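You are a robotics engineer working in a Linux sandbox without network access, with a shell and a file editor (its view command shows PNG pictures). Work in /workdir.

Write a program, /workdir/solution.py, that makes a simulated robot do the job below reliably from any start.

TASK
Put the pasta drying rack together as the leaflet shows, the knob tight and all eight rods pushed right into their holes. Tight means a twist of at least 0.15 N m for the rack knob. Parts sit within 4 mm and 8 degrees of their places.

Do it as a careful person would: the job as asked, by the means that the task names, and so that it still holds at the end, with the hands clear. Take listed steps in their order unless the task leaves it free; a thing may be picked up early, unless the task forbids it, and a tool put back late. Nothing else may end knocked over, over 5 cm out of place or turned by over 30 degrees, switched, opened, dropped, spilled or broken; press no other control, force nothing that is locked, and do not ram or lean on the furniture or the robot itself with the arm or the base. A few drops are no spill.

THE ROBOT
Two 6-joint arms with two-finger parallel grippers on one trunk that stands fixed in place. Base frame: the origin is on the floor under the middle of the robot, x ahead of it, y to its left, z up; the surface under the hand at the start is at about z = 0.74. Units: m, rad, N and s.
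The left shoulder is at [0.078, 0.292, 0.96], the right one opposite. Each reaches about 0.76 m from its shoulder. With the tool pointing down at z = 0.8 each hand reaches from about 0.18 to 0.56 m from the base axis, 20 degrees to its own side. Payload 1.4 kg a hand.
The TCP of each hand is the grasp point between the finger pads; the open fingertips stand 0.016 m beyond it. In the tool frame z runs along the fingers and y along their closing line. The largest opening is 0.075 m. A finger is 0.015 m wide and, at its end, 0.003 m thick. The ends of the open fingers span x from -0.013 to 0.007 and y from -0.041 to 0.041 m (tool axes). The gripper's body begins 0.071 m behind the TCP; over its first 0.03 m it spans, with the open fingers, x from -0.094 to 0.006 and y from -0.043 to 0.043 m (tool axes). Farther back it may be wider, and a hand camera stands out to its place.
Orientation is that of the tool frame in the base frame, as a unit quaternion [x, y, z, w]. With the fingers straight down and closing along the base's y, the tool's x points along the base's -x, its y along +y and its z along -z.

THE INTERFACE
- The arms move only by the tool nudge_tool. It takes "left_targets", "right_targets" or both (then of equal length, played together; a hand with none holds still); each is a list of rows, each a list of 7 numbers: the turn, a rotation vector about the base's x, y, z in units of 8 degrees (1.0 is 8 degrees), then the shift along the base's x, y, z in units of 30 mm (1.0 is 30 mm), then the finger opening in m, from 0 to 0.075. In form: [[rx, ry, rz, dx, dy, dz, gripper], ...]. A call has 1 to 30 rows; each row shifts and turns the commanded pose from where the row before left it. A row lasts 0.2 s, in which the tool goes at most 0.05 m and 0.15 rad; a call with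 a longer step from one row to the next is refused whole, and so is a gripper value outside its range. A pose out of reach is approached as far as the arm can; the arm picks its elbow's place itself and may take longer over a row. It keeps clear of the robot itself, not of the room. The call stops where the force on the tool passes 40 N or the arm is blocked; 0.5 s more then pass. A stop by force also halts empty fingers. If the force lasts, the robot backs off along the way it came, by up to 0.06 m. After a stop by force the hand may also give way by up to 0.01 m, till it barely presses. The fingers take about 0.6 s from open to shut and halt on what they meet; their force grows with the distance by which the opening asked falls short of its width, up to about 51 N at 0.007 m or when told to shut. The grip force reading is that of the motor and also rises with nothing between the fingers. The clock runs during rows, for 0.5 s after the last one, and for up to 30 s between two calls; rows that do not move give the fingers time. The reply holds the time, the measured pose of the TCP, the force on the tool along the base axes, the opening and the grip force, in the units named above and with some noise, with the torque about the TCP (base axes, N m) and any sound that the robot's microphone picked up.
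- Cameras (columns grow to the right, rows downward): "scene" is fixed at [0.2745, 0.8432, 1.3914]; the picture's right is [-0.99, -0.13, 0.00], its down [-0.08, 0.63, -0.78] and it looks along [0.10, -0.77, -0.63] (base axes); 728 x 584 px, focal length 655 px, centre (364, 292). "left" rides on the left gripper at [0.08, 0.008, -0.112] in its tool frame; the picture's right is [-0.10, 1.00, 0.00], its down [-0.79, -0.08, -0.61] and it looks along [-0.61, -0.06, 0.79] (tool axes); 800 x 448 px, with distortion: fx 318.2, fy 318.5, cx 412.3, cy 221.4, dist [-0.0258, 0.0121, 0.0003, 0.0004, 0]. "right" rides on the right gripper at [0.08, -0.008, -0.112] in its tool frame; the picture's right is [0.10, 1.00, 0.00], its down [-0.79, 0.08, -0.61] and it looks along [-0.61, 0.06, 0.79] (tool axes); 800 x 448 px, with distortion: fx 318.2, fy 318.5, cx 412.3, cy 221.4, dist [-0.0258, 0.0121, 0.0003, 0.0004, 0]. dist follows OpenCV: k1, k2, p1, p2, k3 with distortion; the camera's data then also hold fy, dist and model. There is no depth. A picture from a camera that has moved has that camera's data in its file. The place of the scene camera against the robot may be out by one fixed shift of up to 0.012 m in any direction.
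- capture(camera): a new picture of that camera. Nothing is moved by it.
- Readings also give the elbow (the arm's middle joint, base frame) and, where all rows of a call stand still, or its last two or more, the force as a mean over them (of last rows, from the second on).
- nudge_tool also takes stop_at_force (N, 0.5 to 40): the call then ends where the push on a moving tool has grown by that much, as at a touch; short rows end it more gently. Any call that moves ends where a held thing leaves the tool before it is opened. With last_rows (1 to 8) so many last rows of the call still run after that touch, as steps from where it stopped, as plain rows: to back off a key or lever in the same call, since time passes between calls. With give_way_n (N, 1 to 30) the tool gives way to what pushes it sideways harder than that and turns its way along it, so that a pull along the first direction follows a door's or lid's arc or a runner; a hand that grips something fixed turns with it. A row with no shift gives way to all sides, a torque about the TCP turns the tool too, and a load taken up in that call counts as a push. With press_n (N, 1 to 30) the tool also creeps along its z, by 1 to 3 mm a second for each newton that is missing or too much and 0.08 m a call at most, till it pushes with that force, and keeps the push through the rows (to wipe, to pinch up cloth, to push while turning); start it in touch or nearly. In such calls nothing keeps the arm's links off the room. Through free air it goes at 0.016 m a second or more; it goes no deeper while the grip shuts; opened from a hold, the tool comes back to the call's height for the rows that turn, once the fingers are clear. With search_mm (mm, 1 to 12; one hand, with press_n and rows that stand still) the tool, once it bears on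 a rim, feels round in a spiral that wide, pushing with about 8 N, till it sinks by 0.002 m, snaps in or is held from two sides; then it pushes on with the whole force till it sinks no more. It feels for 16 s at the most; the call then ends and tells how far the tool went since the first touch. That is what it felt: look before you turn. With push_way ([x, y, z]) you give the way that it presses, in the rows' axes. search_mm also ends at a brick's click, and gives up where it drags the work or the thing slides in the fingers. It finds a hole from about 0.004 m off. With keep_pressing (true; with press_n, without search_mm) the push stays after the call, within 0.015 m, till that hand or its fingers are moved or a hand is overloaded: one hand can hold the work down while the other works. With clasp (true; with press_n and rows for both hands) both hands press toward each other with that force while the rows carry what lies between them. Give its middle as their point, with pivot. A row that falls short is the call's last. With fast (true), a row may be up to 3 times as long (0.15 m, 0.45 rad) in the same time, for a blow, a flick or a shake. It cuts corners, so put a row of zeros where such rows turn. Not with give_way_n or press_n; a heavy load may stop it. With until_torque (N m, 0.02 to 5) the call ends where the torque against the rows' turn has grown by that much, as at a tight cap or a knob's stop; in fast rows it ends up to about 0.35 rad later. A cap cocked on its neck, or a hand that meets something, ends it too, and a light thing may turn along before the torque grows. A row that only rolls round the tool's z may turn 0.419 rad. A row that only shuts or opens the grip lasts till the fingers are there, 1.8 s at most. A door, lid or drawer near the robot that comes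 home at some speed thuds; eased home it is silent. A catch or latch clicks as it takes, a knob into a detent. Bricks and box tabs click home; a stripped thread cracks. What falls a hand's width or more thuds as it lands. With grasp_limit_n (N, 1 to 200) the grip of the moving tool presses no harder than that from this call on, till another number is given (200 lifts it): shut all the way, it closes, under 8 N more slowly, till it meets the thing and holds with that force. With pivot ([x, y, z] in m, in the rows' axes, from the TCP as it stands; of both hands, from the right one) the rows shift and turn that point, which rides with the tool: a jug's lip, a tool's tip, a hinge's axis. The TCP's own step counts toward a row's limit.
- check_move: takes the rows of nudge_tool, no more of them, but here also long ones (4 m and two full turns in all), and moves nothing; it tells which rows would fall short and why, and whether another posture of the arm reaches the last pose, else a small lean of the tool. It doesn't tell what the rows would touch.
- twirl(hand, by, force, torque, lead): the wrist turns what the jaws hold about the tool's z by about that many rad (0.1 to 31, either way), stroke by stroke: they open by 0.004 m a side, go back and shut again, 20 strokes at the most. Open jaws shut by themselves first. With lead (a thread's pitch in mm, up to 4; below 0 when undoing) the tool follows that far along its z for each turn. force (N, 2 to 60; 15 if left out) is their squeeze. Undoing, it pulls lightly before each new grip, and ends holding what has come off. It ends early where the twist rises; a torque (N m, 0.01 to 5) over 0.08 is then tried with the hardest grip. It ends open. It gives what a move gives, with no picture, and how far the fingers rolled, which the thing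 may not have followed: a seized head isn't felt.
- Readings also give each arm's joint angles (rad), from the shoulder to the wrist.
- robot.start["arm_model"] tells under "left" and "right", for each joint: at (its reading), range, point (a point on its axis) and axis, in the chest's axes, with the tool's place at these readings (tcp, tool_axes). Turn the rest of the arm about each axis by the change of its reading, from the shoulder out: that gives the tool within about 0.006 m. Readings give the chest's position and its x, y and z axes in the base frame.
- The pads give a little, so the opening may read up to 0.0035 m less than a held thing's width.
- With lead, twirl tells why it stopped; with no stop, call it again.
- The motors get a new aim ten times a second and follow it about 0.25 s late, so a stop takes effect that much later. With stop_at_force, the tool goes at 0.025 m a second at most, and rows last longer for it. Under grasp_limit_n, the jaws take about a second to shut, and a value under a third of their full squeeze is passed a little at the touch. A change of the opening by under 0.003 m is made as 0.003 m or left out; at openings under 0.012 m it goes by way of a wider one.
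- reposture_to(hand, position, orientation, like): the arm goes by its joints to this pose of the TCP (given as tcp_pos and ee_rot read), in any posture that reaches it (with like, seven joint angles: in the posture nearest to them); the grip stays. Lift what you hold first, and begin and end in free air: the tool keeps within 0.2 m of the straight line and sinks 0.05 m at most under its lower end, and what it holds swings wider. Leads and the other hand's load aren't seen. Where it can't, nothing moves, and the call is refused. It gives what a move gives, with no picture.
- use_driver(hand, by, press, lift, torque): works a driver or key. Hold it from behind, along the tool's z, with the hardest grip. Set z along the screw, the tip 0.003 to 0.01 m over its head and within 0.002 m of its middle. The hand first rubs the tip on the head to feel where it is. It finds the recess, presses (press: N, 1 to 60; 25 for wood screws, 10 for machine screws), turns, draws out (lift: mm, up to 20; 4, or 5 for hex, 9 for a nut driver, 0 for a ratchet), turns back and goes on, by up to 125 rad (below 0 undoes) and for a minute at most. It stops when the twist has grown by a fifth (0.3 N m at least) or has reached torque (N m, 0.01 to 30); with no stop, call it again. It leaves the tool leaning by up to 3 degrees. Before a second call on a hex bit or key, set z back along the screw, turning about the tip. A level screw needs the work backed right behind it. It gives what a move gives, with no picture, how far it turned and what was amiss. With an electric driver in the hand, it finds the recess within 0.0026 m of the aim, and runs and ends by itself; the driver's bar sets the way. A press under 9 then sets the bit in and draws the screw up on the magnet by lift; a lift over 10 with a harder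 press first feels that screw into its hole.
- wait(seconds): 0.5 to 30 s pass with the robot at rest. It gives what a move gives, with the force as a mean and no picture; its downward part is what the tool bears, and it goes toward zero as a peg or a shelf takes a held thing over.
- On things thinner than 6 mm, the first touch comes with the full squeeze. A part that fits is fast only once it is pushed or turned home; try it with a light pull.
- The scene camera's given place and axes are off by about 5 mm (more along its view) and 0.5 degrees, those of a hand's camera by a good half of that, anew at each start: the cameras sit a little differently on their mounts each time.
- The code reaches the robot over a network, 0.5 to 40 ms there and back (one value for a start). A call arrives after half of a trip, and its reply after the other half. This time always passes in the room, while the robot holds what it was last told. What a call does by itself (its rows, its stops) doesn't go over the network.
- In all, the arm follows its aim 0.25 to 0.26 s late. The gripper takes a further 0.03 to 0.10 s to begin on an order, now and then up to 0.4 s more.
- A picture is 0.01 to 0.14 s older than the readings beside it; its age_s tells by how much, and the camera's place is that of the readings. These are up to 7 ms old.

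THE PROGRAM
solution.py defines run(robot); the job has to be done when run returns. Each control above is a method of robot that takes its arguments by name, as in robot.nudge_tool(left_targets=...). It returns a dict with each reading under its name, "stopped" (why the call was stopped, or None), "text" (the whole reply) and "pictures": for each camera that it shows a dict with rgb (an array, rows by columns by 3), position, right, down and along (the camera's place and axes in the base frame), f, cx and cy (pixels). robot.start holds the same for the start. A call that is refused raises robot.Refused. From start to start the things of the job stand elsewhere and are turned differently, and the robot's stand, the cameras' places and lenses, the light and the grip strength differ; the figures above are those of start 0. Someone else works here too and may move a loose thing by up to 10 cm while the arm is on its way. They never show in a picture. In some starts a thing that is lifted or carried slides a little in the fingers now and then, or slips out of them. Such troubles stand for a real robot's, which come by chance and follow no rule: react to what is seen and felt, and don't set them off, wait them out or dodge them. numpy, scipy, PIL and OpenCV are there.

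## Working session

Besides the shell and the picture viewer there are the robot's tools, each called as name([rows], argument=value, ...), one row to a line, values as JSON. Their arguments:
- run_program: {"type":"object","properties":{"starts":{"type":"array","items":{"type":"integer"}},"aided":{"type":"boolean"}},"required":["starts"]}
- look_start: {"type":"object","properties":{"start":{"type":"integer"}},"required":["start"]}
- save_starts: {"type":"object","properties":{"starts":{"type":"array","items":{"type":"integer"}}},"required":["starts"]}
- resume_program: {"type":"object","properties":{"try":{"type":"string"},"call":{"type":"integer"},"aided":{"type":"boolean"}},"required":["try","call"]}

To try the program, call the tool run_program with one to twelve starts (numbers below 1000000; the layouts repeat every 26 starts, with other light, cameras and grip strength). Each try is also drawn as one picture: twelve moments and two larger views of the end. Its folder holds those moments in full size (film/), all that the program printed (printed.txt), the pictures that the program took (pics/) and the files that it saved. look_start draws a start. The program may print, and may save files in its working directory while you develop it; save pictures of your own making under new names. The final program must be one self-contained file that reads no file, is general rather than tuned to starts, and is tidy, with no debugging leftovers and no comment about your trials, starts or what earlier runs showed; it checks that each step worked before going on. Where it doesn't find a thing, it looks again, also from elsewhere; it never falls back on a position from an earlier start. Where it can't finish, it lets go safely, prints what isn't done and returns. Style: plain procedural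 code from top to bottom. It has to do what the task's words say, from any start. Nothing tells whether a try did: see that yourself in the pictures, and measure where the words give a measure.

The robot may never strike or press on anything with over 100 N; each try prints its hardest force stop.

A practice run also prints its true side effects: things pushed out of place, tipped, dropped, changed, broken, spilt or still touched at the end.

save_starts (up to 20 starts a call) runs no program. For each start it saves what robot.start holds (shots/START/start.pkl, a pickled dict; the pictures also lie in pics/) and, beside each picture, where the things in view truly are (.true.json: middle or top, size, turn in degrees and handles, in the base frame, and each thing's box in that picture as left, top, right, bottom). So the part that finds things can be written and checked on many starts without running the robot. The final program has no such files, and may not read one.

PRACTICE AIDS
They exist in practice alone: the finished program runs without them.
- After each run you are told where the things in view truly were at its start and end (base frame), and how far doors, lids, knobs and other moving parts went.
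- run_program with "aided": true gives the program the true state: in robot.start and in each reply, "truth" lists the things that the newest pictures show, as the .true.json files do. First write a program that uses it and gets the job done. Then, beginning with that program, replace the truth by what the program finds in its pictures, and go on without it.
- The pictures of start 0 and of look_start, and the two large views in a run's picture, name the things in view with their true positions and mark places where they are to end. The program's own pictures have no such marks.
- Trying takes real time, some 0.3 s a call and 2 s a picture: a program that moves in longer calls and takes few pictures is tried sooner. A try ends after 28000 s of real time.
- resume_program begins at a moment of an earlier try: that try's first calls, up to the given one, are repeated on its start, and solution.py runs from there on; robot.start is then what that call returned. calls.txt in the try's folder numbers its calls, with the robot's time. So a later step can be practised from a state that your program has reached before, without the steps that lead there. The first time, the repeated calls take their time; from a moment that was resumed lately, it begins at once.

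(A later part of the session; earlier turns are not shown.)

```bash
cd /workdir; cat src/shapes.py src/vision.py
```

```text
# ---------------------------------------------------------------- shapes of the parts

TABLE = 0.74
HUB_HALF, ROD_HALF = 0.0293, 0.07
POST_SHOULDER, POST_COLLAR, POST_NECK, POST_HEAD, POST_END = -0.1077, 0.0419, 0.0985, 0.1227, 0.135


def solid(corners):
    """The half-spaces of a convex body, repeated to a fixed count."""
    planes = ConvexHull(np.array(corners, float)).equations
    return np.resize(planes[np.unique(planes.round(5) + 0.0, axis=0, return_index=True)[1]], (10, 4))


def ring(half, z, angle=0.0, count=4):
    a = angle + (np.arange(count) + 0.5) * 2 * np.pi / count
    r = half / np.cos(np.pi / count)
    return np.column_stack([r * np.cos(a), r * np.sin(a), np.full(count, z)])


def new_shape(colour, boxes):
    return {"colour": colour, "boxes": np.array(boxes, float), "edges": [], "solids": [], "lathe": []}


def add_edge(shape, a, b, normal_1, normal_2):
    a, b = np.array(a, float), np.array(b, float)
    count = max(1, int(np.linalg.norm(b - a) / 0.0035))
    for i in range(count):
        shape["edges"].append(np.concatenate([a + (b - a) * (i + 1) / (count + 1), unit(b - a), unit(normal_1), unit(normal_2)]))


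def add_rim(shape, corners, face, bevel=0.0, hole=False):
    """The edges round a flat face, or round a hole in it."""
    for a, b in zip(corners, np.roll(corners, -1, 0)):
        add_edge(shape, a, b, face, face if hole else unit((a + b) / 2 - corners.mean(0)) + bevel * face)


def add_block(shape, half, bottom, top, angle=0.0, ends=(True, True)):
    low, high = ring(half, bottom, angle), ring(half, top, angle)
    shape["solids"].append(solid(np.vstack([low, high])))
    for i in range(4):
        R = rz(angle + i * np.pi / 2)
        add_edge(shape, low[i], high[i], R[:, 0], R[:, 1])
    if ends[0]:
        add_rim(shape, low, -UP)
    if ends[1]:
        add_rim(shape, high, UP)


def add_lathe(shape, profile):
    """A turned surface, from (radius, height) pairs that run upwards."""
    for (r0, z0), (r1, z1) in zip(profile, profile[1:]):
        count = max(1, int(np.hypot(r1 - r0, z1 - z0) / 0.003))
        for f in (np.arange(count) + 0.5) / count:
            shape["lathe"].append([r0 + f * (r1 - r0), z0 + f * (z1 - z0), *unit([z1 - z0, r0 - r1])])


def finished(shape):
    shape["edges"] = np.reshape(shape["edges"], (-1, 12))
    shape["lathe"] = np.reshape(shape["lathe"], (-1, 4))
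    shape["solids"] = np.array(shape["solids"])
    balls = []
    for box in shape["boxes"]:
        radius = box[3:].min()
        spans = [np.linspace(radius - h, h - radius, int(np.ceil(h / radius * 1.2 - 0.3))) for h in box[3:]]
        balls += [[box[0] + x, box[1] + y, box[2] + z, radius] for x in spans[0] for y in spans[1] for z in spans[2]]
    shape["balls"] = np.array(balls)
    return shape


def hub_shape(colour, bore):
    shape = new_shape(colour, [[0, 0, 0, HUB_HALF, HUB_HALF, 0.012]])
    add_block(shape, HUB_HALF, -0.012, 0.012)
    for s in (-1, 1):
        add_rim(shape, ring(bore, s * 0.012), s * UP, hole=True)
    for k in range(4):
        R = rz(k * np.pi / 2) @ ry(np.pi / 2)
        add_rim(shape, ring(0.0062, HUB_HALF, count=12) @ R.T, R[:, 2], hole=True)
    return finished(shape)


def spacer_shape():
    shape = new_shape("white", [[0, 0, 0, 0.014, 0.014, 0.017]])
    add_block(shape, 0.014, -0.017, 0.017)
    for s in (-1, 1):
        add_rim(shape, ring(0.0086, s * 0.017), s * UP, hole=True)
    return finished(shape)


def knob_shape():
    shape = new_shape("brown", [[0, 0, 0, 0.016, 0.016, 0.016]])
    add_lathe(shape, [(0.014, z) for z in np.linspace(-0.016, -0.002, 8)])
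    add_lathe(shape, [(0.016 * np.cos(a) ** 0.8, 0.0055 + 0.0105 * np.sign(a) * np.abs(np.sin(a)) ** 0.8) for a in np.linspace(-0.3, 1.5, 14)])
    add_rim(shape, ring(0.014, -0.016, count=32), -UP)
    shape["solids"].append(solid(np.vstack([ring(0.0125, -0.016, count=8), ring(0.0125, 0.011, count=8)])))
    return finished(shape)


def bar_shape(notch_up):
    shape = new_shape("wood", [[0, 0, 0, 0.12, 0.02, 0.014]])
    w, h, n, c = 0.02, 0.014, 0.0203, 0.002
    arm = [(0.07, h), (0.12, -0.002), (0.12, -h)]
    half = [(n, 0), (n, h - c), (n + c, h)] + arm if notch_up else arm + [(n + c, -h), (n, c - h), (n, 0)]
    profile = np.array(half + [(-x, z) for x, z in half[::-1]])
    ahead = np.roll(profile, -1, 0)
    normals = [unit([a[1] - b[1], 0, b[0] - a[0]]) for a, b in zip(profile, ahead)]
    for i, (a, b) in enumerate(zip(profile, ahead)):
        for s in (-1, 1):
            add_edge(shape, (a[0], s * w, a[1]), (b[0], s * w, b[1]), normals[i], (0, s, 0))
        if abs(a[0]) != 0.07:
            add_edge(shape, (a[0], -w, a[1]), (a[0], w, a[1]), normals[i], normals[i - 1])
    far = -h if notch_up else h
    for s in (-1, 1):
        shape["solids"].append(solid([(s * x, y, z) for x, z in half + [(n, far)] for y in (-w, w)]))
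    shape["solids"].append(solid([(x, y, z) for x in (-n - c, n + c) for y in (-w, w) for z in (0, far)]))
    add_rim(shape, ring(0.0083, 0 if notch_up else h), UP, hole=True)
    return finished(shape)


def post_shape():
    shape = new_shape("wood", [[0, 0, -0.0328, 0.013, 0.013, 0.0745], [0, 0, 0, 0.008, 0.008, POST_END]])
    add_block(shape, 0.008, 0.002 - POST_END, POST_SHOULDER, ends=(True, False))
    add_rim(shape, ring(0.006, -POST_END), -UP, bevel=1.0)
    add_block(shape, 0.013, POST_SHOULDER, POST_COLLAR)
    add_block(shape, 0.008, POST_COLLAR, POST_NECK, ends=(False, True))
    add_block(shape, 0.0055, POST_NECK, POST_HEAD, np.pi / 4, ends=(False, True))
    return finished(shape)


def rod_shape():
    """A rod along its own z."""
    shape = new_shape("wood", [[0, 0, 0, 0.005, 0.005, ROD_HALF]])
    r, c = 0.005, 0.0016
    add_lathe(shape, [(r, c - ROD_HALF), (r, ROD_HALF - c)])
    for s in (-1, 1):
        add_rim(shape, ring(r - c, s * ROD_HALF, count=10), s * UP, bevel=1.0)
        corners = ring(r, s * (ROD_HALF - c), count=10)
        for a, b in zip(corners, np.roll(corners, 1, 0)):
            out = unit((a + b) * [1, 1, 0])
            add_edge(shape, a, b, out, out + s * UP)
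    shape["solids"].append(solid(np.vstack([ring(0.0043, c - ROD_HALF, count=8), ring(0.0043, ROD_HALF - c, count=8)])))
    return finished(shape)


@lru_cache(maxsize=None)
def gripper_solids(width):
    """What the fingers and the gripper's body can hide, in the tool frame."""
    finger = [(-0.007, 0, 0.016), (0.006, 0, 0.016), (-0.007, 0.003, 0.016), (0.006, 0.003, 0.016),
              (0.007, 0, -0.068), (-0.074, 0, -0.068), (0.007, 0.03, -0.068), (-0.074, 0.03, -0.068)]
    bodies = [solid([(x, s * (width / 2 + y), z) for x, y, z in finger]) for s in (-1, 1)]
    return np.array(bodies + [solid([(x, y, z) for x in (-0.096, 0.007) for y in (-0.046, 0.046) for z in (-0.062, -0.105)])])


LOWER, UPPER, POST, RED, SPACER, GREEN, KNOB = ("lower foot bar", "upper foot bar", "rack post", "red hub",
                                                "white spacer", "green hub", "rack knob")
RODS = ["drying rod %d" % (i + 1) for i in range(8)]
SHAPES = {LOWER: bar_shape(True), UPPER: bar_shape(False), POST: post_shape(), RED: hub_shape("red", 0.0083),
          SPACER: spacer_shape(), GREEN: hub_shape("green", 0.0059), KNOB: knob_shape(), **dict.fromkeys(RODS, rod_shape())}


# ---------------------------------------------------------------- pictures

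def project(pic, X):
    """Pixels of points given in the camera's frame."""
    k1, k2, p1, p2, k3 = pic.get("dist", np.zeros(5))
    z = np.maximum(X[..., 2], 0.01)
    x, y = X[..., 0] / z, X[..., 1] / z
    r2 = np.minimum(x * x + y * y, 4.0)
    k = 1 + r2 * (k1 + r2 * (k2 + r2 * k3))
    return np.stack([pic["cx"] + pic["f"] * (x * k + 2 * p1 * x * y + p2 * (r2 + 2 * x * x)),
                     pic["cy"] + pic.get("fy", pic["f"]) * (y * k + p1 * (r2 + 2 * y * y) + 2 * p2 * x * y)], -1)


def stated_pose(pic):
    u, _, v = np.linalg.svd(np.array([pic["right"], pic["down"], pic["along"]]).T)
    return pose(pic["position"], u @ v)


def in_frame(pic, P, uv, border=5):
    h, w = pic["rgb"].shape[:2]
    return (P[..., 2] > 0.03) & (uv[..., 0] > border) & (uv[..., 0] < w - 1 - border) & (uv[..., 1] > border) & (uv[..., 1] < h - 1 - border)


def lookup(image, uv):
    return cv2.remap(image, uv.astype(np.float32), None, cv2.INTER_LINEAR, borderMode=cv2.BORDER_REPLICATE)


def ramp(x, zero, one):
    return np.clip((x - zero) / (one - zero), 0, 1)


def tints(rgb):
    """Per pixel: red against blue, green against both, and lightness, all as logarithms."""
    L = np.log(cv2.GaussianBlur(rgb.astype(np.float32), (0, 0), 0.8) + 4)
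    return np.dstack([L[..., 0] - L[..., 2], L[..., 1] - (L[..., 0] + L[..., 2]) / 2, L.mean(2)])


def colour_maps(tint):
    """How much each pixel looks like each material, from its tint relative to the table's.

    The loose maps also take in what lies in shade, in glare or in the light thrown back by a coloured neighbour."""
    u, v, light = tint[..., 0], tint[..., 1], tint[..., 2]
    warm = ramp(u, 0.25, 0.45) * ramp(v, -0.22, -0.12) * ramp(v, 0.3, 0.2)
    pale = ramp(u, 0.04, 0.12) * ramp(u, 0.48, 0.38) * ramp(np.abs(v), 0.12, 0.06)
    maps = {"red": ramp(v, -0.15, -0.3) * ramp(u, 0.4, 0.6),
            "green": ramp(v, 0.18, 0.35) * ramp(u, 0.5, 0.3),
            "wood": warm * ramp(v, -0.01, 0.035) * ramp(light, -1.1, -0.6),
            "brown": warm * ramp(v, 0.06, 0.02) * ramp(light, 0.2, -0.2),
            "white": pale * ramp(light, -0.5, -0.2),
            "table": ramp(np.abs(u), 0.14, 0.07) * ramp(np.abs(v), 0.1, 0.05) * ramp(np.abs(light), 0.9, 0.6),
            "loose red": ramp(v, -0.07, -0.18) * ramp(u, 0.25, 0.45),
            "loose green": ramp(v, 0.08, 0.18) * ramp(u, 0.45, 0.28),
            "loose wood": warm * ramp(v, -0.01, 0.035) * ramp(light, -2.3, -1.7),
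            "loose brown": ramp(u, 0.2, 0.4) * ramp(v, -0.16, -0.08) * ramp(v, 0.22, 0.14) * ramp(light, 0.15, -0.25),
            "loose white": pale * ramp(light, -0.7, -0.3)}
    return {name: m.astype(np.float32) for name, m in maps.items()}


def outline(shape, eye):
    """The edge samples that face an eye in the shape's frame: point, tangent, way out, and whether on the silhouette."""
    E = shape["edges"]
    sight = eye - E[:, :3]
    sight /= np.linalg.norm(sight, axis=1, keepdims=True)
    facing = np.column_stack([(sight * E[:, 6:9]).sum(1), (sight * E[:, 9:12]).sum(1)])
    keep = facing.max(1) > 0.12
    X, tangent, out, rim = E[keep, :3], E[keep, 3:6], (E[:, 6:9] + E[:, 9:12])[keep], facing[keep].min(1) < 0.06
    r, z, nr, nz = shape["lathe"].T
    c = (r + nz / nr * (z - eye[2])) / (np.hypot(eye[0], eye[1]) + 1e-9)
    ok = np.abs(c) < 0.95
    for s in (-1, 1) if ok.any() else ():
        a = np.arctan2(eye[1], eye[0]) + s * np.arccos(c[ok])
        P = np.column_stack([r[ok] * np.cos(a), r[ok] * np.sin(a), z[ok]])
        normal = np.column_stack([nr[ok] * np.cos(a), nr[ok] * np.sin(a), nz[ok]])
        along = np.cross(normal, eye - P)
        X, out, rim = np.vstack([X, P]), np.vstack([out, normal]), np.concatenate([rim, np.ones(len(P), bool)])
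        tangent = np.vstack([tangent, along / np.linalg.norm(along, axis=1, keepdims=True)])
    return X, tangent, out, rim


def behind_solids(P, solids, grow):
    """Which points are hidden by convex bodies, all in the camera's frame."""
    slope = solids[:, :, :3] @ P.T
    t = (grow - solids[:, :, 3:]) / np.where(np.abs(slope) < 1e-9, 1e-9, slope)
    enter = np.where(slope <= -1e-9, t, 0).max(1)
    leave = np.where(slope > -1e-9, t, 1).min(1)
    return (np.maximum(enter, 0) < np.minimum(leave, 1)).any(0)


def behind_balls(P, balls):
    reach = np.linalg.norm(P, axis=1) + 1e-9
    along = balls[:, :3] @ P.T / reach
    aside = (balls[:, :3] ** 2).sum(1)[:, None] - along ** 2
    return ((aside < balls[:, 3:] ** 2) & (along > 0.01) & (along < reach)).any(0)


def edge_samples(pic, shape, T, solids, balls):
    """The visible edge samples of a shape whose pose in the camera's frame is T."""
    X, tangent, out, rim = outline(shape, inv(T)[:3, 3])
    P = apply(T, X)
    uv = project(pic, P)
    along = project(pic, P + 1e-3 * tangent @ T[:3, :3].T) - uv
    size = np.linalg.norm(along, axis=1) + 1e-9
    keep = in_frame(pic, P, uv) & (size * P[:, 2] > 2e-4 * pic["f"])
    keep[keep] = ~behind_solids(P[keep], shape["solids"] @ inv(T), -2e-4)
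    keep[keep] = ~(behind_solids(P[keep], solids, 0.001) | behind_balls(P[keep], balls))
    normal = np.column_stack([along[:, 1], -along[:, 0]]) / size[:, None]
    outward = ((project(pic, P + 1e-3 * out @ T[:3, :3].T) - uv) * normal).sum(1)
    normal[outward < 0] *= -1
    return {"X": X[keep], "uv": uv[keep], "normal": normal[keep], "rim": rim[keep], "weight": np.minimum(1, 0.7 * size[keep])}


def find_edges(pic, colour, S, reach):
    """Adds to each sample the four likeliest edges along its normal: their offsets and merits."""
    count = len(S["uv"])
    k = np.arange(-reach - 4, reach + 4.1, 0.5)
    along = np.column_stack([-S["normal"][:, 1], S["normal"][:, 0]])
    at = S["uv"][:, None, None] + k[:, None] * S["normal"][:, None, None] + np.arange(-2, 3)[:, None, None] * along[:, None, None]
    at = at.reshape(count * 5, len(k), 2).astype(np.float32)
    profile = cv2.remap(pic["smooth"], at, None, cv2.INTER_CUBIC, borderMode=cv2.BORDER_REPLICATE).reshape(count, 5, -1, 3).mean(1)
    likeness = lookup(pic["maps"]["loose " + colour], at).reshape(count, 5, -1).mean(1)
    slope = np.pad(np.linalg.norm(profile[:, 2:] - profile[:, :-2], axis=2), ((0, 0), (1, 1)))
    mid, before, after = slope[:, 8:-8], slope[:, 7:-9], slope[:, 9:-7]
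    inside, outside = np.maximum(likeness[:, 3:-13], likeness[:, 5:-11]), likeness[:, 14:-2]
    as_rim = (0.05 + 0.95 * inside) * (1 - 0.5 * outside)
    as_crease = 0.05 + 0.55 * np.minimum(1, 2 * np.minimum(inside, outside) + 0.5 * np.maximum(inside, outside))
    merit = ((mid > before) & (mid >= after)) * mid ** 2 / (mid ** 2 + 25) * np.where(S["rim"][:, None], as_rim, as_crease)
    offset = k[8:-8] + 0.25 * (after - before) / np.maximum(2 * mid - before - after, 1e-6) + 0.15 * S["rim"][:, None]
    best = np.argsort(-merit, 1)[:, :4]
    S["offset"], S["merit"] = np.take_along_axis(offset, best, 1), np.take_along_axis(merit, best, 1)


def edge_rows(pic, S, T):
    """How far each sample lies along its normal under the pose T, and how that changes with a twist of the shape."""
    P = apply(T, S["X"])
    uv = project(pic, P)
    g = np.column_stack([((project(pic, P + 1e-5 * T[:3, i]) - uv) * S["normal"]).sum(1) for i in range(3)]) / 1e-5
    return ((uv - S["uv"]) * S["normal"]).sum(1), np.hstack([g, np.cross(S["X"], g)])


def match_edges(S, now, spread):
    """For each sample, the way to its edge and the trust in that."""
    gap = S["offset"] - now[:, None]
    w = S["merit"] * np.exp(-0.5 * (gap / np.reshape(spread, (-1, 1))) ** 2)
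    total = w.sum(1)
    return (w * gap).sum(1) / np.maximum(total, 1e-9), np.minimum(total, 1) * total / (total + 0.05)
```

```bash
cd /workdir; cat src/belief.py
```

```text
# ---------------------------------------------------------------- what is known: one Kalman filter for arms, cameras and parts

STIFFNESS = np.array([80.0, 80.0, 80.0, 10.0, 10.0, 10.0])
OFFSET, FLEX, PLAY, BACKLASH, SLACK, TRIM, STAND, MOUNT = (slice(0, 6), slice(6, 12), slice(12, 18), slice(18, 24),
                                                           slice(24, 30), slice(30, 33), slice(33, 39), slice(39, 45))
SLACK_SIZE = np.array([0.8, 0.5, 0.5, 1.1, 1.1, 1.1]) * 1e-3
ARM_ERRORS = 1e-3 * np.concatenate([np.zeros(6), [0, 0.8, 0.5, 7, 7, 0], [0, 0, 0, 1, 2, 0], [-2.5, -0.4, -0.1, -0.1, -0.6, -0.5], np.zeros(21)])
ARM_DOUBT = 1e-3 * np.concatenate([[15, 15, 15, 55, 50, 50], [0.5, 0.7, 1, 5, 6, 3], [0, 0, 0, 1.5, 1.5, 1], [1.2, 0.4, 0.3, 0.5, 0.5, 0.5],
                                   1e3 * SLACK_SIZE, [5, 5, 5], [2.5, 2.5, 2.5, 12, 12, 5], [2.5, 2.5, 4.5, 6, 6, 6]])
LINK_CENTRES = np.array([[0, 1, 0, 0, 0, 0], [0, 0.5, 0.5, 0, 0, 0], [0, 0, 0.5, 0.5, 0, 0], [0, 0, 0, 0.3, 0.7, 0], [0, 0, 0, 0, 1, 0], [0, 0, 0, 0, 1, 0]])
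LINK_WEIGHTS = np.triu(np.tile(9.81 * np.array([0, 1.24, 0.85, 0.46, 0.35, 0.55]), (6, 1)))
NAMES = ["scene"] + list(SHAPES)
SLOT = {hand: slice(45 * i, 45 * i + 45) for i, hand in enumerate(SIDE)}
SLOT.update({name: slice(90 + 6 * i, 96 + 6 * i) for i, name in enumerate(NAMES)})
SIZE = 90 + 6 * len(NAMES)

ARMS = {}
THINGS = {}
WORLD = {}


def moved(T, twist):
    return T @ pose(twist[:3], turn(twist[3:]))


def skew(v):
    return np.array([[0, -v[2], v[1]], [v[2], 0, -v[0]], [-v[1], v[0], 0]])


def adjoint(T):
    A = np.zeros((6, 6))
    A[:3, :3] = A[3:, 3:] = T[:3, :3]
    A[:3, 3:] = skew(T[:3, 3]) @ T[:3, :3]
    return A


def arm_doubt(hand):
    """The covariance of an arm's error figures; its trim about cancels what the others do to the fingertips over the table."""
    T = pose([0.38, 0.2 * SIDE[hand], 0.85], tool_axes(-0.3 * SIDE[hand], 0))
    A = np.eye(45)
    A[TRIM, OFFSET] = -jacobian(hand, solve_arm(hand, T)[0])[:3]
    A[TRIM, STAND][:, 3:] = skew(T[:3, 3] - arm_base(hand))
    return A @ np.diag(ARM_DOUBT ** 2) @ A.T


def error_terms(hand, q):
    """The matrix that turns an arm's error figures into the difference between true and read joint angles.

    The trim is a fixed shift of the TCP that the joints make up, which takes much of them where the elbow is nearly straight."""
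    points, axes, T = chain(hand, q)
    centres = LINK_CENTRES @ points + np.array([0, 0, 0, 0, 0.03, 0.09])[:, None] * T[..., None, :3, 2]
    torque = cross(LINK_WEIGHTS @ centres - LINK_WEIGHTS.sum(1)[:, None] * points, axes)[..., 2] + ARMS[hand]["load"]
    J = np.concatenate([cross(axes, T[..., None, :3, 3] - points), axes], -1)
    one = np.ones_like(torque)
    terms = [np.eye(6) * d[..., None] for d in (one, torque - [0, 9, 4.2, 0, 0, 0], np.tanh(torque / 0.06), one * ARMS[hand]["way"], one)]
    return np.concatenate(terms + [np.linalg.solve(J @ J.swapaxes(-1, -2) + 1e-4 * np.eye(6), J[..., :3])], -1)


def true_joints(hand, q=None):
    q = ARMS[hand]["q"] if q is None else q
    return q + error_terms(hand, q) @ ARMS[hand]["errors"][:33]


def readings_for(hand, true):
    """The joint readings that go with true joint angles."""
    q = true = np.asarray(true)
    for _ in range(25):
        miss = true - true_joints(hand, q)
        q = np.maximum(q + miss, [-9, -9, STRAIGHT + 0.25, -9, -9, -9])
        if np.abs(miss).max() < 2e-4:
            break
    return q


def stand_pose(hand):
    return moved(pose(arm_base(hand)), ARMS[hand]["errors"][STAND]) @ pose(-arm_base(hand))


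def tool_state(hand):
    """The true pose of the tool, and its twist in the base frame for each figure of the filter."""
    q, stand = ARMS[hand]["q"], stand_pose(hand)
    terms = error_terms(hand, q)
    points, axes, T = chain(hand, q + terms @ ARMS[hand]["errors"][:33])
    J = np.zeros((6, SIZE))
    J[:, SLOT[hand]][:, :33] = adjoint(stand) @ np.vstack([cross(points, axes).T, axes.T]) @ terms
    J[:, SLOT[hand]][:, STAND] = adjoint(pose(arm_base(hand)))
    return stand @ T, J


def tool_pose(hand):
    return stand_pose(hand) @ forward(hand, true_joints(hand))


def joints_for(hand, T):
    """The true joint angles for poses of the tool, and the room left to the limits of these and of their readings."""
    true, room = solve_arm(hand, inv(stand_pose(hand)) @ T)
    inward = np.maximum(0.0, rz(-SIDE[hand] * true[..., 0])[..., 0] @ -ARMS[hand]["errors"][TRIM]) / 0.129
    read_bend = np.maximum(0.3, 1.24 * np.sqrt(inward))
    spare = true[..., 2] - STRAIGHT - read_bend - inward / read_bend
    room = np.array(np.minimum(np.where(room < 0, room, limit_room(true)), 0.04 + np.minimum(spare, 0.25 * spare)))
    close = (room > 0) & (limit_room(true) < 0.35)
    room[close] = np.minimum(room[close], limit_room(2 * true[close] - true_joints(hand, true[close])))
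    return true, room


def state(name):
    """The pose of a hand or a thing, and its twist in the base frame for each figure of the filter."""
    if name in SIDE:
        return tool_state(name)
    thing = THINGS[name]
    T, J = state(thing["parent"]) if thing["parent"] else (np.eye(4), np.zeros((6, SIZE)))
    T = T @ thing["T"]
    J[:, SLOT[name]] += adjoint(T)
    return T, J


def where(name):
    if name in SIDE:
        return tool_pose(name)
    parent = THINGS[name]["parent"]
    return where(parent) @ THINGS[name]["T"] if parent else THINGS[name]["T"].copy()


def mount_pose(hand):
    return moved(ARMS[hand]["mount"], ARMS[hand]["errors"][MOUNT])


def camera_state(pic):
    if pic["camera"] == "scene":
        return state("scene")
    hand = pic["camera"]
    T, J = tool_state(hand)
    T = T @ mount_pose(hand)
    J[:, SLOT[hand]][:, MOUNT] += adjoint(T)
    return T, J


def known():
    return [name for name in SHAPES if name in THINGS]


def missing():
    return [name for name in SHAPES if name not in THINGS]


def carrier(name):
    """The hand that carries a thing, or None."""
    while name and name not in SIDE:
        name = THINGS[name]["parent"]
    return name


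def loosen(name, doubt, frame=None):
    """Adds doubt about a thing's pose: three shifts and three turns in a frame, or about its middle along the base's axes."""
    T = where(name)
    A = adjoint(inv(T) @ (pose(T[:3, 3]) if frame is None else frame))
    WORLD["P"][SLOT[name], SLOT[name]] += A @ np.diag(np.square(doubt)) @ A.T


def put(name, T, doubt, parent=None):
    """Starts afresh on a thing, at the pose T in its parent's frame."""
    THINGS[name] = {"T": T.copy(), "parent": parent}
    WORLD["P"][SLOT[name], :] = WORLD["P"][:, SLOT[name]] = 0
    loosen(name, doubt)


def hand_over(name, parent):
    """From now on the thing moves with another parent; what is known about it is kept."""
    T, J = state(name)
    base, K = state(parent) if parent else (np.eye(4), 0)
    A, P = adjoint(inv(T)) @ (J - K), WORLD["P"]
    rows = A @ P
    P[SLOT[name], :], P[:, SLOT[name]] = rows, rows.T
    P[SLOT[name], SLOT[name]] = rows @ A.T
    THINGS[name] = {"T": inv(base) @ T, "parent": parent}


def relabel(name, T):
    """Gives a part the pose T, in which it looks the same as before."""
    S = inv(where(name)) @ T
    A, P = adjoint(inv(S)), WORLD["P"]
    THINGS[name]["T"] = THINGS[name]["T"] @ S
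    P[SLOT[name], :] = A @ P[SLOT[name], :]
    P[:, SLOT[name]] = P[:, SLOT[name]] @ A.T


def forget(name):
    """A part is no longer where it was, and neither is anything that sat on it."""
    for child in [child for child in known() if THINGS[child]["parent"] == name]:
        forget(child)
    del THINGS[name]
    WORLD["rack"] = [part for part in WORLD["rack"] if part != name]
    WORLD["holes"] = {hole: rod for hole, rod in WORLD["holes"].items() if rod != name}
    WORLD["home"] = WORLD["home"] & set(WORLD["holes"])
    WORLD["tight"] = WORLD["tight"] and name != KNOB


def snapshot():
    return {hand: ARMS[hand]["errors"] for hand in SIDE}, {name: thing["T"] for name, thing in THINGS.items()}


def restore(saved, change=np.zeros(SIZE)):
    for hand, errors in saved[0].items():
        ARMS[hand]["errors"] = errors + change[SLOT[hand]]
    for name, T in saved[1].items():
        THINGS[name]["T"] = moved(T, change[SLOT[name]])


def note_joints(hand, q):
    """Takes in new joint readings; the part of the arm's error that follows no rule fades as the joints move."""
    arm, P = ARMS[hand], WORLD["P"]
    step = q - arm["q"]
    arm["way"] = np.clip(arm["way"] + step / 0.003, -1, 1)
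    arm["q"] = q
    keep = np.exp(-np.abs(step).sum() / 1.2)
    index = np.arange(SIZE)[SLOT[hand]][SLACK]
    arm["errors"] = arm["errors"].copy()
    arm["errors"][SLACK] *= keep
    P[index, :] *= keep
    P[:, index] *= keep
    P[index, index] += (1 - keep ** 2) * SLACK_SIZE ** 2


def develop(pic, camera):
    """Adds the smoothed picture and its colour maps; colours are judged against the table's, as this camera sees it."""
    pic = dict(pic, camera=camera)
    tint = tints(pic["rgb"])
    C = camera_state(pic)[0]
    grid = np.array([(x, y, TABLE) for x in np.arange(0.38, 0.64, 0.01) for y in np.arange(-0.5, 0.5, 0.01)])
    P = apply(inv(C), grid)
    uv = project(pic, P)
    seen = in_frame(pic, P, uv)
    solids, balls = screens(pic, C, [])
    seen[seen] = ~(behind_solids(P[seen], solids, 0.004) | behind_balls(P[seen], balls))
    if seen.sum() > 150:
        values = lookup(tint, uv[seen][None])[0]
        values = values[values[:, 0] < np.percentile(values[:, 0], 30) + 0.05]
        WORLD["table tint"].setdefault(camera, []).append(np.median(values, 0))
    known = WORLD["table tint"].get(camera, [np.array([-0.2, 0.0, 4.5])])
    pic["smooth"] = cv2.GaussianBlur(pic["rgb"].astype(np.float32), (0, 0), 0.6)
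    pic["maps"] = colour_maps(tint - np.median(known, 0))
    return pic


def screens(pic, C, names):
    """The convex bodies and balls, in the camera's frame, that can hide things: the robot and the named parts."""
    solids, balls = [TRUNK_SOLID[None] @ C], []
    for hand in SIDE:
        solids.append(gripper_solids(round(ARMS[hand]["width"], 3)) @ inv(tool_pose(hand)) @ C)
        if hand != pic["camera"]:
            centres, radii = arm_balls(hand, [true_joints(hand)], 0.0)
            balls.append(np.column_stack([apply(inv(C), centres[0]), radii])[FINGER_BALLS:])
    solids += [SHAPES[name]["solids"] @ inv(where(name)) @ C for name in names]
    return np.vstack(solids), np.vstack(balls)


def view_of(pic, names):
    """The visible edge samples of the named things, as they are believed to lie."""
    C = camera_state(pic)[0]
    solids, balls = screens(pic, C, [])
    poses = {name: inv(C) @ where(name) for name in THINGS if name in SHAPES}
    bodies = {name: SHAPES[name]["solids"] @ inv(T) for name, T in poses.items()}
    found = {}
    for name in names:
        sight = unit(poses[name][:3, 3])
        near = [bodies[n] for n, T in poses.items() if n != name and np.linalg.norm(np.cross(T[:3, 3], sight)) < 0.28]
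        S = edge_samples(pic, SHAPES[name], poses[name], np.vstack([solids] + near), balls)
        if S["weight"].sum() > 5:
            found[name] = S
    return found


def relative_state(pic, names):
    """The things' poses in the camera's frame, and their own twists for each figure of the filter."""
    C, K = camera_state(pic)
    states = [state(name) for name in names]
    return [inv(C) @ T for T, _ in states], np.vstack([adjoint(inv(T)) @ (J - K) for T, J in states])


def picture_doubt(pic, name, T):
    """What one picture cannot tell of a thing's pose T in the camera's frame, however many edges it shows."""
    sight = T[:3, 3] @ T[:3, :3] * (0.03 if carrier(name) == pic["camera"] else 0.012 if name == KNOB else 0.004)
    return block_diag(np.eye(3) * (7e-4 * max(T[2, 3], 0.15)) ** 2 + np.outer(sight, sight), np.eye(3) * 0.002 ** 2)


def fit_picture(pic, names):
    """Bends the belief until the named things' edges lie on the picture's.

    Returns how well each thing agrees (0 to 1) and the covariance that would follow."""
    saved, P = snapshot(), WORLD["P"]
    change, shrink = np.zeros(SIZE), 1.0
    names = list(view_of(pic, names))
    if not names:
        return {}, P
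    count = len(names)
    poses, A = relative_state(pic, names)
    floor = block_diag(*[picture_doubt(pic, name, T) for name, T in zip(names, poses)])
    first = A @ P @ A.T
    own = np.zeros(6 * count)
    for _ in range(9):
        views = view_of(pic, names)
        poses, A = relative_state(pic, names)
        prior = A @ P @ A.T + floor
        start = A @ change + own
        twist = own.copy()
        widest = 0.0
        for i, name in enumerate(names):
            if name in views:
                S, k = views[name], slice(6 * i, 6 * i + 6)
                J = edge_rows(pic, S, poses[i])[1]
                S["spread"] = np.clip(shrink * np.minimum(1.5 * np.sqrt(np.abs(((J @ first[k, k]) * J).sum(1))) + 1, 24), 0.8, None)
                widest = max(widest, S["spread"].max())
                find_edges(pic, SHAPES[name]["colour"], S, int(2 * S["spread"].max() + 2))
        for _ in range(3):
            H, pull = np.zeros((6 * count, 6 * count)), np.zeros(6 * count)
            for i, name in enumerate(names):
                if name in views:
                    S, k = views[name], slice(6 * i, 6 * i + 6)
                    now, S["J"] = edge_rows(pic, S, moved(poses[i], twist[k]))
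                    gap, S["trust"] = match_edges(S, now, S["spread"])
                    w = S["trust"] * S["weight"] / S["spread"] ** 2 * np.where(S["rim"], 1, np.minimum(1, 2 / S["spread"]))
                    H[k, k], pull[k] = S["J"].T @ (S["J"] * w[:, None]), S["J"].T @ (w * gap)
            gain = np.linalg.inv(np.eye(6 * count) + H @ prior)
            force = gain @ (pull + H @ (start + twist - own))
            twist = prior @ force - start + own
        change, own = P @ A.T @ force, floor @ force
        restore(saved, change)
        if widest < 0.81:
            break
        shrink *= 0.6
    AP = A @ P
    after = P - AP.T @ gain @ H @ AP
    return {name: agreement(S) for name, S in views.items()}, (after + after.T) / 2


def agreement(S):
    """The share of a thing's edges that were found, with an eye on the direction in which the fewest were."""
    found = np.minimum(1, S["trust"] / np.where(S["rim"], 0.45, 0.3))
    weight = S["weight"] * np.where(S["rim"], 1, 0.5)
    n = S["normal"]
    spare = 1.5 * np.eye(2)
    least = eigh(n.T @ (n * (weight * found)[:, None]) + 0.7 * spare, n.T @ (n * weight[:, None]) + spare, eigvals_only=True)[0]
    return float(np.sqrt(max(least, 0) * (weight @ found) / weight.sum()))


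def measure(pic, names, need=0.62):
    """Updates the belief from the things that the picture agrees with, and returns each one's agreement."""
    saved, scores = snapshot(), {}
    while names:
        now, P = fit_picture(pic, names)
        scores.update(now)
        names = [name for name in now if now[name] >= need]
        if len(names) == len(now):
            WORLD["P"] = P
            break
        restore(saved)
    return scores


def take_in(A, miss, doubt):
    """Updates the belief from a plain measurement: A times the filter's figures lies off by miss."""
    P = WORLD["P"]
    gain = np.linalg.solve(A @ P @ A.T + np.diag(np.square(doubt)), A @ P).T
    restore(snapshot(), gain @ miss)
    P = P - gain @ A @ P
    WORLD["P"] = (P + P.T) / 2


def aim_camera(pic, names):
    """Turns a hand camera's believed pose until the named parts lie on patches of their colours."""
    C, J = camera_state(pic)
    A = adjoint(inv(C)) @ J
    spread, centre = A @ WORLD["P"] @ A.T, np.zeros(6)
    solids, balls = screens(pic, C, [])
    points = {}
    for name in names:
        P = apply(inv(C) @ where(name), SHAPES[name]["balls"][:, :3])
        P = P[in_frame(pic, P, project(pic, P), -30) & ~behind_solids(P, solids, 0.004) & ~behind_balls(P, balls)]
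        if len(P):
            points[name] = P
    if len(points) < 2:
        return
    inverse, chance = np.linalg.inv(spread), np.random.default_rng(0)
    for blur, count in ((5, 4000), (3, 1500), (2, 1000), (1.5, 1000)):
        twists = chance.multivariate_normal(centre, spread, count)
        turns = Rotation.from_rotvec(twists[:, 3:]).as_matrix()
        soft = {colour: cv2.GaussianBlur(pic["maps"][colour], (0, 0), blur) for colour in {SHAPES[n]["colour"] for n in points}}
        merit = -0.03 * ((twists @ inverse) * twists).sum(1)
        for name, P in points.items():
            P = (P - twists[:, None, :3]) @ turns
            uv = project(pic, P)
            merit += np.where(in_frame(pic, P, uv, 0), lookup(soft[SHAPES[name]["colour"]], uv), 0.3).mean(1)
        best = twists[np.argsort(-merit)[:30]]
        centre, spread = best[:8].mean(0), np.cov(best.T) + 0.05 * spread
    take_in(A[3:], centre[3:] + np.cross(unit(np.vstack(list(points.values())).mean(0)), centre[:3]) / 0.5, [0.012, 0.012, 0.03])


def doubt_between(name, other, point):
    """The covariance, in the base's axes, of where a point and the turn of one thing lie against another."""
    J = state(name)[1] - (state(other)[1] if other else 0)
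    A = adjoint(pose(-np.asarray(point))) @ J
    return A @ WORLD["P"] @ A.T


# ---------------------------------------------------------------- the robot's body

TRUNK_BOXES = [(pose([0.05, 0, 0.83]), np.array([0.125, 0.44, 0.032])), (pose([-0.03, 0, 1.3]), np.array([0.04, 0.04, 0.5])),
               (pose([0.06, 0.3, 0.92]), np.array([0.05, 0.055, 0.08])), (pose([0.06, -0.3, 0.92]), np.array([0.05, 0.055, 0.08]))]
TRUNK_SOLID = solid([(x, y, z) for x in (-0.075, 0.18) for y in (-0.445, 0.445) for z in (0.79, 0.862)])
FINGER = np.array([(-0.002, 0.002, 0.013, 0.003), (0.003, 0.002, 0.012, 0.003), (0.002, 0.003, 0.003, 0.004), (-0.01, 0.003, 0.002, 0.004),
                   (0.001, 0.005, -0.012, 0.006), (-0.018, 0.005, -0.012, 0.006), (-0.002, 0.009, -0.032, 0.01), (-0.028, 0.009, -0.032, 0.01),
                   (-0.007, 0.015, -0.057, 0.015), (-0.033, 0.015, -0.057, 0.015), (-0.058, 0.015, -0.06, 0.015)])
FINGER_BALLS, NO_BALLS = 2 * len(FINGER), np.zeros((0, 4))
PALM = np.array([(x, y, -0.085, 0.019) for x in (-0.011, -0.044, -0.077) for y in (-0.027, 0, 0.027)]
                + [(-0.044, 0, -0.125, 0.036), (-0.044, 0, -0.166, 0.038), (0.0, 0, -0.125, 0.011), (0.02, 0, -0.122, 0.011),
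                   (0.04, 0, -0.12, 0.011), (0.06, 0, -0.118, 0.011), (0.082, 0, -0.115, 0.023)])


def hand_balls(width):
    return np.vstack([FINGER * [1, s, 1, 1] + [0, s * width / 2, 0, 0] for s in (-1, 1)] + [PALM])


def arm_balls(hand, Q, width, extra=NO_BALLS):
    """Balls that cover the arm, and extra ones in the tool frame, for each row of joint angles: centres and radii."""
    local = np.vstack([hand_balls(width), extra])
    points, axes, T = chain(hand, Q)
    bulge, (shoulder, elbow, wrist, knuckle) = SIDE[hand] * axes[:, 4], points[:, 1:5].swapaxes(0, 1)
    links = [knuckle + 0.055 * bulge, (wrist + knuckle) / 2 + 0.04 * bulge, wrist]
    links += [elbow + (wrist - elbow) * f for f in (0.8, 0.6, 0.4, 0.2, 0)] + [shoulder + (elbow - shoulder) * f for f in (0.8, 0.6, 0.4)]
    centres = np.concatenate([local[:, :3] @ T[:, :3, :3].swapaxes(1, 2) + T[:, None, :3, 3], np.stack(links, 1)], 1)
    radii = np.concatenate([local[:, 3], [0.038, 0.036, 0.042, 0.04, 0.042, 0.045, 0.055, 0.055, 0.048, 0.04, 0.038]])
    return apply(stand_pose(hand), centres), radii
```

```bash
cd /workdir; cat src/finding.py src/looking.py
```

```text
# ---------------------------------------------------------------- finding things on the table

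CELL = 0.002
FIELD_X, FIELD_Y = np.arange(0.16, 0.92, CELL), np.arange(-0.68, 0.68, CELL)
ROD_ON_REST, ROD_ROW = 0.019, (-0.0635, -0.0212, 0.0212, 0.0635)


def lying(name):
    """The ways in which a part lies about, the usual one first: height of its middle, its turn, half length and width, and yaw symmetry."""
    if name in (LOWER, UPPER):
        return [(0.014, np.eye(3), 0.118, 0.02, np.pi)]
    if name == POST:
        return [(0.013, ry(np.pi / 2), 0.128, 0.012, 2 * np.pi)]
    if name in (RED, GREEN):
        return [(0.012, np.eye(3), HUB_HALF, HUB_HALF, np.pi / 2), (HUB_HALF, rx(np.pi / 2), HUB_HALF, 0.014, np.pi)]
    if name == SPACER:
        return [(0.017, np.eye(3), 0.015, 0.015, np.pi / 2), (0.014, ry(np.pi / 2), 0.017, 0.014, np.pi)]
    if name == KNOB:
        return [(0.016, np.eye(3), 0.015, 0.015, 0.0), (0.0155, ry(np.pi / 2 - 0.09), 0.016, 0.015, 2 * np.pi)]
    return [(height, ry(np.pi / 2), ROD_HALF, 0.005, np.pi) for height in (ROD_ON_REST, 0.005)]


def top_view(pic, colour, height):
    """A colour map laid on a level plane; rows run along the base's x, columns along its y."""
    x, y = np.meshgrid(FIELD_X, FIELD_Y, indexing="ij")
    P = apply(inv(camera_state(pic)[0]), np.dstack([x, y, np.full_like(x, TABLE + height)]))
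    uv = project(pic, P)
    return lookup(pic["maps"][colour], uv) * in_frame(pic, P, uv, 1).astype(np.float32)


def likely_places(pic, name, way, count, row=(0.0,)):
    """The places (x, y, yaw) where a patch of the part's colour and size lies, or a row of such patches side by side."""
    height, _, length, width, period = way
    image = top_view(pic, SHAPES[name]["colour"], height)
    if name in (SPACER, KNOB):
        surround = 0.7 * image + 0.5 * (1 - top_view(pic, "table", height))
    else:
        surround = image
    cells = int((np.hypot(length, max(row)) + 0.035) / CELL)
    x, y = CELL * np.mgrid[-cells:cells + 1, -cells:cells + 1]
    yaws = np.arange(0, min(period, np.pi) - 0.01, min(0.26, 0.8 * width / length + 0.02)) if period else [0.0]
    scores = []
    for yaw in yaws:
        across = np.min([np.abs(y * np.cos(yaw) - x * np.sin(yaw) - offset) for offset in row], 0)
        beyond = np.maximum(np.abs(x * np.cos(yaw) + y * np.sin(yaw)) - length, across - width)
        inner, outer = (beyond < 0).astype(np.float32), ((beyond > 0.6 * width) & (beyond < 0.6 * width + 0.012)).astype(np.float32)
        scores.append(cv2.filter2D(image, -1, inner / inner.sum()) - cv2.filter2D(surround, -1, outer / outer.sum()))
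    best, turn_index = np.max(scores, 0), np.argmax(scores, 0)
    x, y = np.meshgrid(FIELD_X, FIELD_Y, indexing="ij")
    places = []
    while len(places) < count and best.max() > 0.2:
        i, j = np.unravel_index(best.argmax(), best.shape)
        yaw, dx, dy = yaws[turn_index[i, j]], x - FIELD_X[i], y - FIELD_Y[j]
        places.append((FIELD_X[i], FIELD_Y[j], yaw))
        best[(np.abs(dx * np.cos(yaw) + dy * np.sin(yaw)) < length + 0.02) & (np.abs(dy * np.cos(yaw) - dx * np.sin(yaw)) < width + 0.012)] = 0
    return places


def overlaps(name, T):
    """The known parts in whose room a part at T would lie."""
    balls = SHAPES[name]["balls"]
    centres = apply(T, balls[:, :3])
    return [other for other in THINGS if other in SHAPES and other != name
            and (box_distance(centres, part_boxes(other, where(other))) < 0.3 * balls[:, 3]).mean() > 0.15]


def try_place(pic, name, T, doubt):
    """Fits one part from a guess, the camera taken as it is believed; returns the agreement and the fitted pose."""
    P, before = WORLD["P"], THINGS.get(name)
    WORLD["P"] = np.zeros((SIZE, SIZE))
    put(name, T, doubt)
    score = fit_picture(pic, [name])[0].get(name, 0.0)
    T = where(name)
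    S = view_of(pic, [name]).get(name)
    whole = outline(SHAPES[name], apply(inv(T), camera_state(pic)[0][:3, 3]))[0]
    WORLD["P"] = P
    del THINGS[name]
    if before:
        THINGS[name] = before
    return (score * min(1.0, len(S["X"]) / len(whole) / 0.55) if S else 0.0), T


def misleading(name, T):
    """Whether a place shows a part's colour anyway: the floor beyond the table's edge or, for the knob, a rest."""
    on_rest = any((np.abs(apply(inv(rest), T[:3, 3]))[:2] < [0.07, 0.1]).all() for rest in WORLD["rests"])
    return T[0, 3] < WORLD["table"][0] - 0.01 or name == KNOB and on_rest


def try_lying(pic, name, way, x, y, yaw):
    """Fits a part that lies in the given way near a place; returns the agreement and the pose."""
    T = pose([x, y, TABLE + way[0]], rz(yaw) @ way[1])
    if overlaps(name, T) or misleading(name, T):
        return 0.0, T
    score, T = try_place(pic, name, T, [0.006, 0.006, 0.001, 0.005, 0.005, 0.04 + 0.002 / way[2]])
    return score, pose([T[0, 3], T[1, 3], TABLE + way[0]], rz(yaw_of(T[:3, :3] @ way[1].T)) @ way[1])


def enter(name, T):
    put(name, T, [0.012, 0.012, 0.0005 if name in RODS else 1e-4, 0.001, 0.001, 0.06])


def search(pic, names, fallen, need=0.72):
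    """Looks in one picture for parts whose places are not known, fallen over if need be, and enters those that it finds."""
    tries = []
    for name in names:
        for way in lying(name)[:1 + fallen]:
            for x, y, yaw in likely_places(pic, name, way, 10 if name in RODS else 4):
                for extra in np.arange(0, way[4] + 1e-6 - 0.5, 0.52 if name in (SPACER, KNOB) else np.pi) if way[4] else (0,):
                    tries.append((*try_lying(pic, name, way, x, y, yaw + extra), name))
    for score, T, name in sorted(tries, key=lambda t: -t[0]):
        if score >= need and name not in THINGS and not overlaps(name, T):
            enter(name, T)


def search_rests(pic):
    """Looks for rests with their four rods, and enters those that it finds."""
    way = lying(RODS[0])[0]
    found = []
    for x, y, yaw in likely_places(pic, RODS[0], way, 4, ROD_ROW):
        rest = pose([x, y, TABLE + 0.008], rz(yaw))
        if all(np.linalg.norm(T[:2, 3] - [x, y]) > 0.12 for T in WORLD["rests"]):
            fits = [try_lying(pic, RODS[0], way, *apply(rest, [0, offset, 0])[:2], yaw) for offset in ROD_ROW]
            good = [(T, offset) for (score, T), offset in zip(fits, ROD_ROW) if score > 0.7]
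            if len(good) == 4:
                R = rz(yaw + np.mean([wrap(np.arctan2(T[1, 2], T[0, 2]) - yaw, np.pi) for T, _ in good]))
                middle = np.mean([T[:3, 3] - offset * R[:, 1] for T, offset in good], 0)
                found.append((sum(score for score, _ in fits), pose([*middle[:2], TABLE], R)))
    for _, rest in sorted(found, key=lambda f: -f[0]):
        if len(WORLD["rests"]) < 2 and all(np.linalg.norm(T[:2, 3] - rest[:2, 3]) > 0.12 for T in WORLD["rests"]):
            for rod, offset in zip(RODS[4 * len(WORLD["rests"]):], ROD_ROW):
                enter(rod, rest @ pose([0, offset, way[0]], way[1]))
            WORLD["rests"].append(rest)


def yaw_of(R):
    return np.arctan2(R[1, 0] - R[0, 1], R[0, 0] + R[1, 1])


def find_leaflet(pic):
    """The leaflet's card as a box: the leaning rectangle that best covers a patch of paper colour."""
    C = inv(camera_state(pic)[0])
    inner = [(0, y, z) for y in np.linspace(-0.205, 0.205, 9) for z in np.linspace(0.012, 0.29, 6)]
    outer = [(0, y, -0.015) for y in np.linspace(-0.2, 0.2, 15)] + [(0, y, z) for y in (-0.235, 0.235) for z in np.linspace(0.01, 0.15, 4)]
    places = np.array([(x, y, TABLE) for x in np.arange(0.5, 1.0, 0.01) for y in np.arange(-0.35, 0.35, 0.01)])
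    best = (0.45, None)
    for yaw in np.radians(np.arange(-36, 37, 3)):
        R = rz(yaw) @ ry(np.pi / 6)
        P = apply(C, places[:, None] + np.array(inner + outer) @ R.T)
        uv = project(pic, P)
        seen = in_frame(pic, P, uv, 1)
        paper, table = lookup(pic["maps"]["white"], uv), lookup(pic["maps"]["table"], uv)
        score = np.where(seen, paper - table, 0.3)[:, :len(inner)].mean(1) * np.where(seen, table, 0.3)[:, len(inner):].mean(1)
        if score.max() > best[0]:
            best = (score.max(), pose(places[score.argmax()] + R @ [0.05, 0, 0.15], R))
    return best


def find_table_edge(pic):
    """How sharply the table's colour sets in at its near edge, and the x of that edge."""
    x, y = np.meshgrid(np.arange(0.15, 0.5, 0.003), np.arange(-0.45, 0.45, 0.01), indexing="ij")
    P = apply(inv(camera_state(pic)[0]), np.dstack([x, y, np.full_like(x, TABLE)]))
    share = lookup(pic["maps"]["table"], project(pic, P)).mean(1)
    rise = share[4:] - share[:-4]
    return rise.max(), x[rise.argmax() + 2, 0]


def part_boxes(name, T, grow=0.0):
    return [(T @ pose(box[:3]), box[3:] + grow) for box in SHAPES[name]["boxes"]]


def box_distance(points, boxes, reach=0.11):
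    """The signed distance from each point to the nearest of the boxes, up to a reach."""
    flat = np.reshape(points, (-1, 3))
    nearest, heights = np.full(len(flat), reach), flat[:, 2].copy()
    for T, half in boxes:
        span = np.abs(T[:3, :3]) @ half + reach
        near = np.flatnonzero(np.abs(heights - T[2, 3]) < span[2])
        near = near[np.abs(flat[near, 1] - T[1, 3]) < span[1]]
        if len(near):
            x, y, z = np.abs(T[:3, :3].T @ (flat[near] - T[:3, 3]).T) - half[:, None]
            outside = np.sqrt(np.maximum(x, 0) ** 2 + np.maximum(y, 0) ** 2 + np.maximum(z, 0) ** 2)
            nearest[near] = np.minimum(nearest[near], outside + np.minimum(np.maximum(x, np.maximum(y, z)), 0))
    return nearest.reshape(np.shape(points)[:-1])


# ---------------------------------------------------------------- looking

OVERVIEWS = [(0.30, 0.23, 1.0, -8, 4), (0.40, 0.24, 0.98, -45, 12), (0.36, 0.30, 0.96, 22, 6), (0.44, 0.14, 0.99, -25, 22),
             (0.29, 0.15, 0.95, -55, -4), (0.33, 0.40, 0.96, -15, -2)]
AGREES, ABSENT = 0.62, 0.35


def picture(camera):
    return develop(WORLD["robot"].capture(camera=camera)["pictures"][camera], camera)


def overview_pose(hand, index):
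    x, y, z, heading, lean = OVERVIEWS[index]
    return pose([x, y * SIDE[hand], z], tool_axes(np.radians(heading) * SIDE[hand], np.radians(lean)))


def search_missing(pic, fallen=False):
    """Enters the parts that are not known and that this picture shows."""
    before = known()
    if len(WORLD["rests"]) < 2:
        search_rests(pic)
    search(pic, [name for name in missing() if name not in RODS], fallen)
    for rod in [name for name in missing() if name in RODS and len(WORLD["rests"]) == 2]:
        search(pic, [rod], fallen, 0.8)
    if len(known()) > len(before):
        measure(pic, [name for name in known() if name not in before])


def tell_bars_apart(pic, evidence):
    """From straight above the two bars look alike; slanting views show which has its notch upward.

    Adds this picture's to the evidence that they are named rightly, and swaps them where it falls below zero."""
    if LOWER in THINGS and UPPER in THINGS:
        places, poses = {name: THINGS.pop(name) for name in (LOWER, UPPER)}, {}
        for name, other in ((LOWER, UPPER), (UPPER, LOWER)):
            scores = [try_place(pic, bar, places[name]["T"], [0.002, 0.002, 0.001, 0.005, 0.005, 0.01])[0] for bar in (name, other)]
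            evidence += (scores[0] - scores[1]) * (max(scores) > 0.7)
            poses[other] = places[name]["T"]
        THINGS.update(places)
        if evidence < 0:
            for name, T in poses.items():
                enter(name, T)
    return abs(evidence)


def survey():
    """Finds the table, the leaflet and all parts, and learns how the arms and cameras truly stand."""
    pic = develop(WORLD["robot"].start["pictures"]["scene"], "scene")
    leaflets, edges, evidence = [find_leaflet(pic)], [find_table_edge(pic)], 0.0
    WORLD["leaflet"] = leaflets[0][1]
    search_missing(pic)
    for index in range(len(OVERVIEWS)):
        for hand in SIDE:
            if index > 2:
                travel(OTHER[hand], overview_pose(OTHER[hand], 0))
            travel(hand, overview_pose(hand, index))
            pic = picture(hand)
            aim_camera(pic, known())
            if sum(score > 0.75 for score in measure(pic, known()).values()) >= 2:
                search_missing(pic)
                evidence = tell_bars_apart(pic, evidence)
        pic = picture("scene")
        measure(pic, known())
        search_missing(pic)
        if index < 2:
            leaflets.append(find_leaflet(pic))
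            edges.append(find_table_edge(pic))
            WORLD["leaflet"] = max(leaflets, key=lambda found: found[0])[1]
        if index >= 1 and not missing():
            break
    if missing():
        raise Setback("not found: %s" % ", ".join(missing()))
    for rest, rods in zip(WORLD["rests"], (RODS[:4], RODS[4:])):
        rest[:2, 3] = np.mean([where(rod)[:2, 3] for rod in rods], 0)
    places = np.array([where(name)[:3, 3] for name in known()])
    WORLD["table"] = min(max(edges)[1], places[:, 0].min()), places[:, 1].min() - 0.06, places[:, 1].max() + 0.06


def compare(pic, names, others=3):
    """Measures the named things in a picture, with a few near them that steady the camera's pose; returns how well they agree."""
    eye = camera_state(pic)[0][:3, 3]
    rest = sorted(view_of(pic, [name for name in known() if name not in names]), key=lambda name: np.linalg.norm(where(name)[:3, 3] - eye))
    scores = measure(pic, list(names) + rest[:others], AGREES)
    return [scores.get(name, 0.0) for name in names]


def look(camera, names):
    return compare(picture(camera), names)


def viewing_pose(hand, point, heading, lean, distance, angle):
    """The tool's pose from which its camera sees a point at a distance, so many degrees off the fingers' direction."""
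    R = tool_axes(heading, np.radians(lean))
    sight = np.array([-np.sin(np.radians(angle)), 0, np.cos(np.radians(angle))])
    return pose(point - R @ (ARMS[hand]["mount"][:3, 3] + distance * sight), R)


def seen_from(hand, q, names, point):
    """How much of the named things' edges near a point the hand's camera would see from these joint angles."""
    now, ARMS[hand]["q"] = ARMS[hand]["q"], readings_for(hand, q)
    views = view_of(dict(WORLD["robot"].start["pictures"][hand], camera=hand), names)
    ARMS[hand]["q"] = now
    return [views[name]["weight"] @ np.exp(-np.linalg.norm(apply(where(name), views[name]["X"]) - point, axis=1) / 0.08)
            if name in views else 0.0 for name in names]


def watch(hand, names, point, coming=()):
    """Takes a hand to where its camera has a good view of the named things near a point, across the other camera's view.

    The other arm may yet go to the joint angles in coming."""
    tilts = (25, 40, 55) if point[2] < TABLE + 0.1 else (55, 70)
    views = list(product((0, 25, -25, 50, -50, 75, -75), tilts, (0.2, 0.24, 0.3, 0.38)))
    poses = np.array([viewing_pose(hand, point, bearing(hand, point) + np.radians(swing), lean, distance, 17) for swing, lean, distance in views])
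    Q, room = joints_for(hand, poses)
    gap = gaps(hand, Q, OPEN, obstacles(carried(hand)), load_balls(hand), [true_joints(OTHER[hand]), *coming])
    other_sight = unit(camera_state({"camera": OTHER[hand]})[0][:3, 3] - point)
    options = []
    for i in np.flatnonzero((room > 0.08) & (gap > 0.02)):
        repeat = abs(unit(apply(poses[i], ARMS[hand]["mount"][:3, 3]) - point) @ other_sight)
        options.append((4 * views[i][2] + 1.5 * repeat + 0.25 * np.abs(Q[i] - ARMS[hand]["q"]).max(), i))
    if not options:
        raise Setback("the %s hand finds no place to look from" % hand)
    best = min((cost - np.log(np.add(seen_from(hand, Q[i], names, point), 1)).sum(), i) for cost, i in sorted(options)[:25])[1]
    ARMS[hand]["opening"] = ARMS[hand]["opening"] if carried(hand) else OPEN
    travel(hand, poses[best])
```

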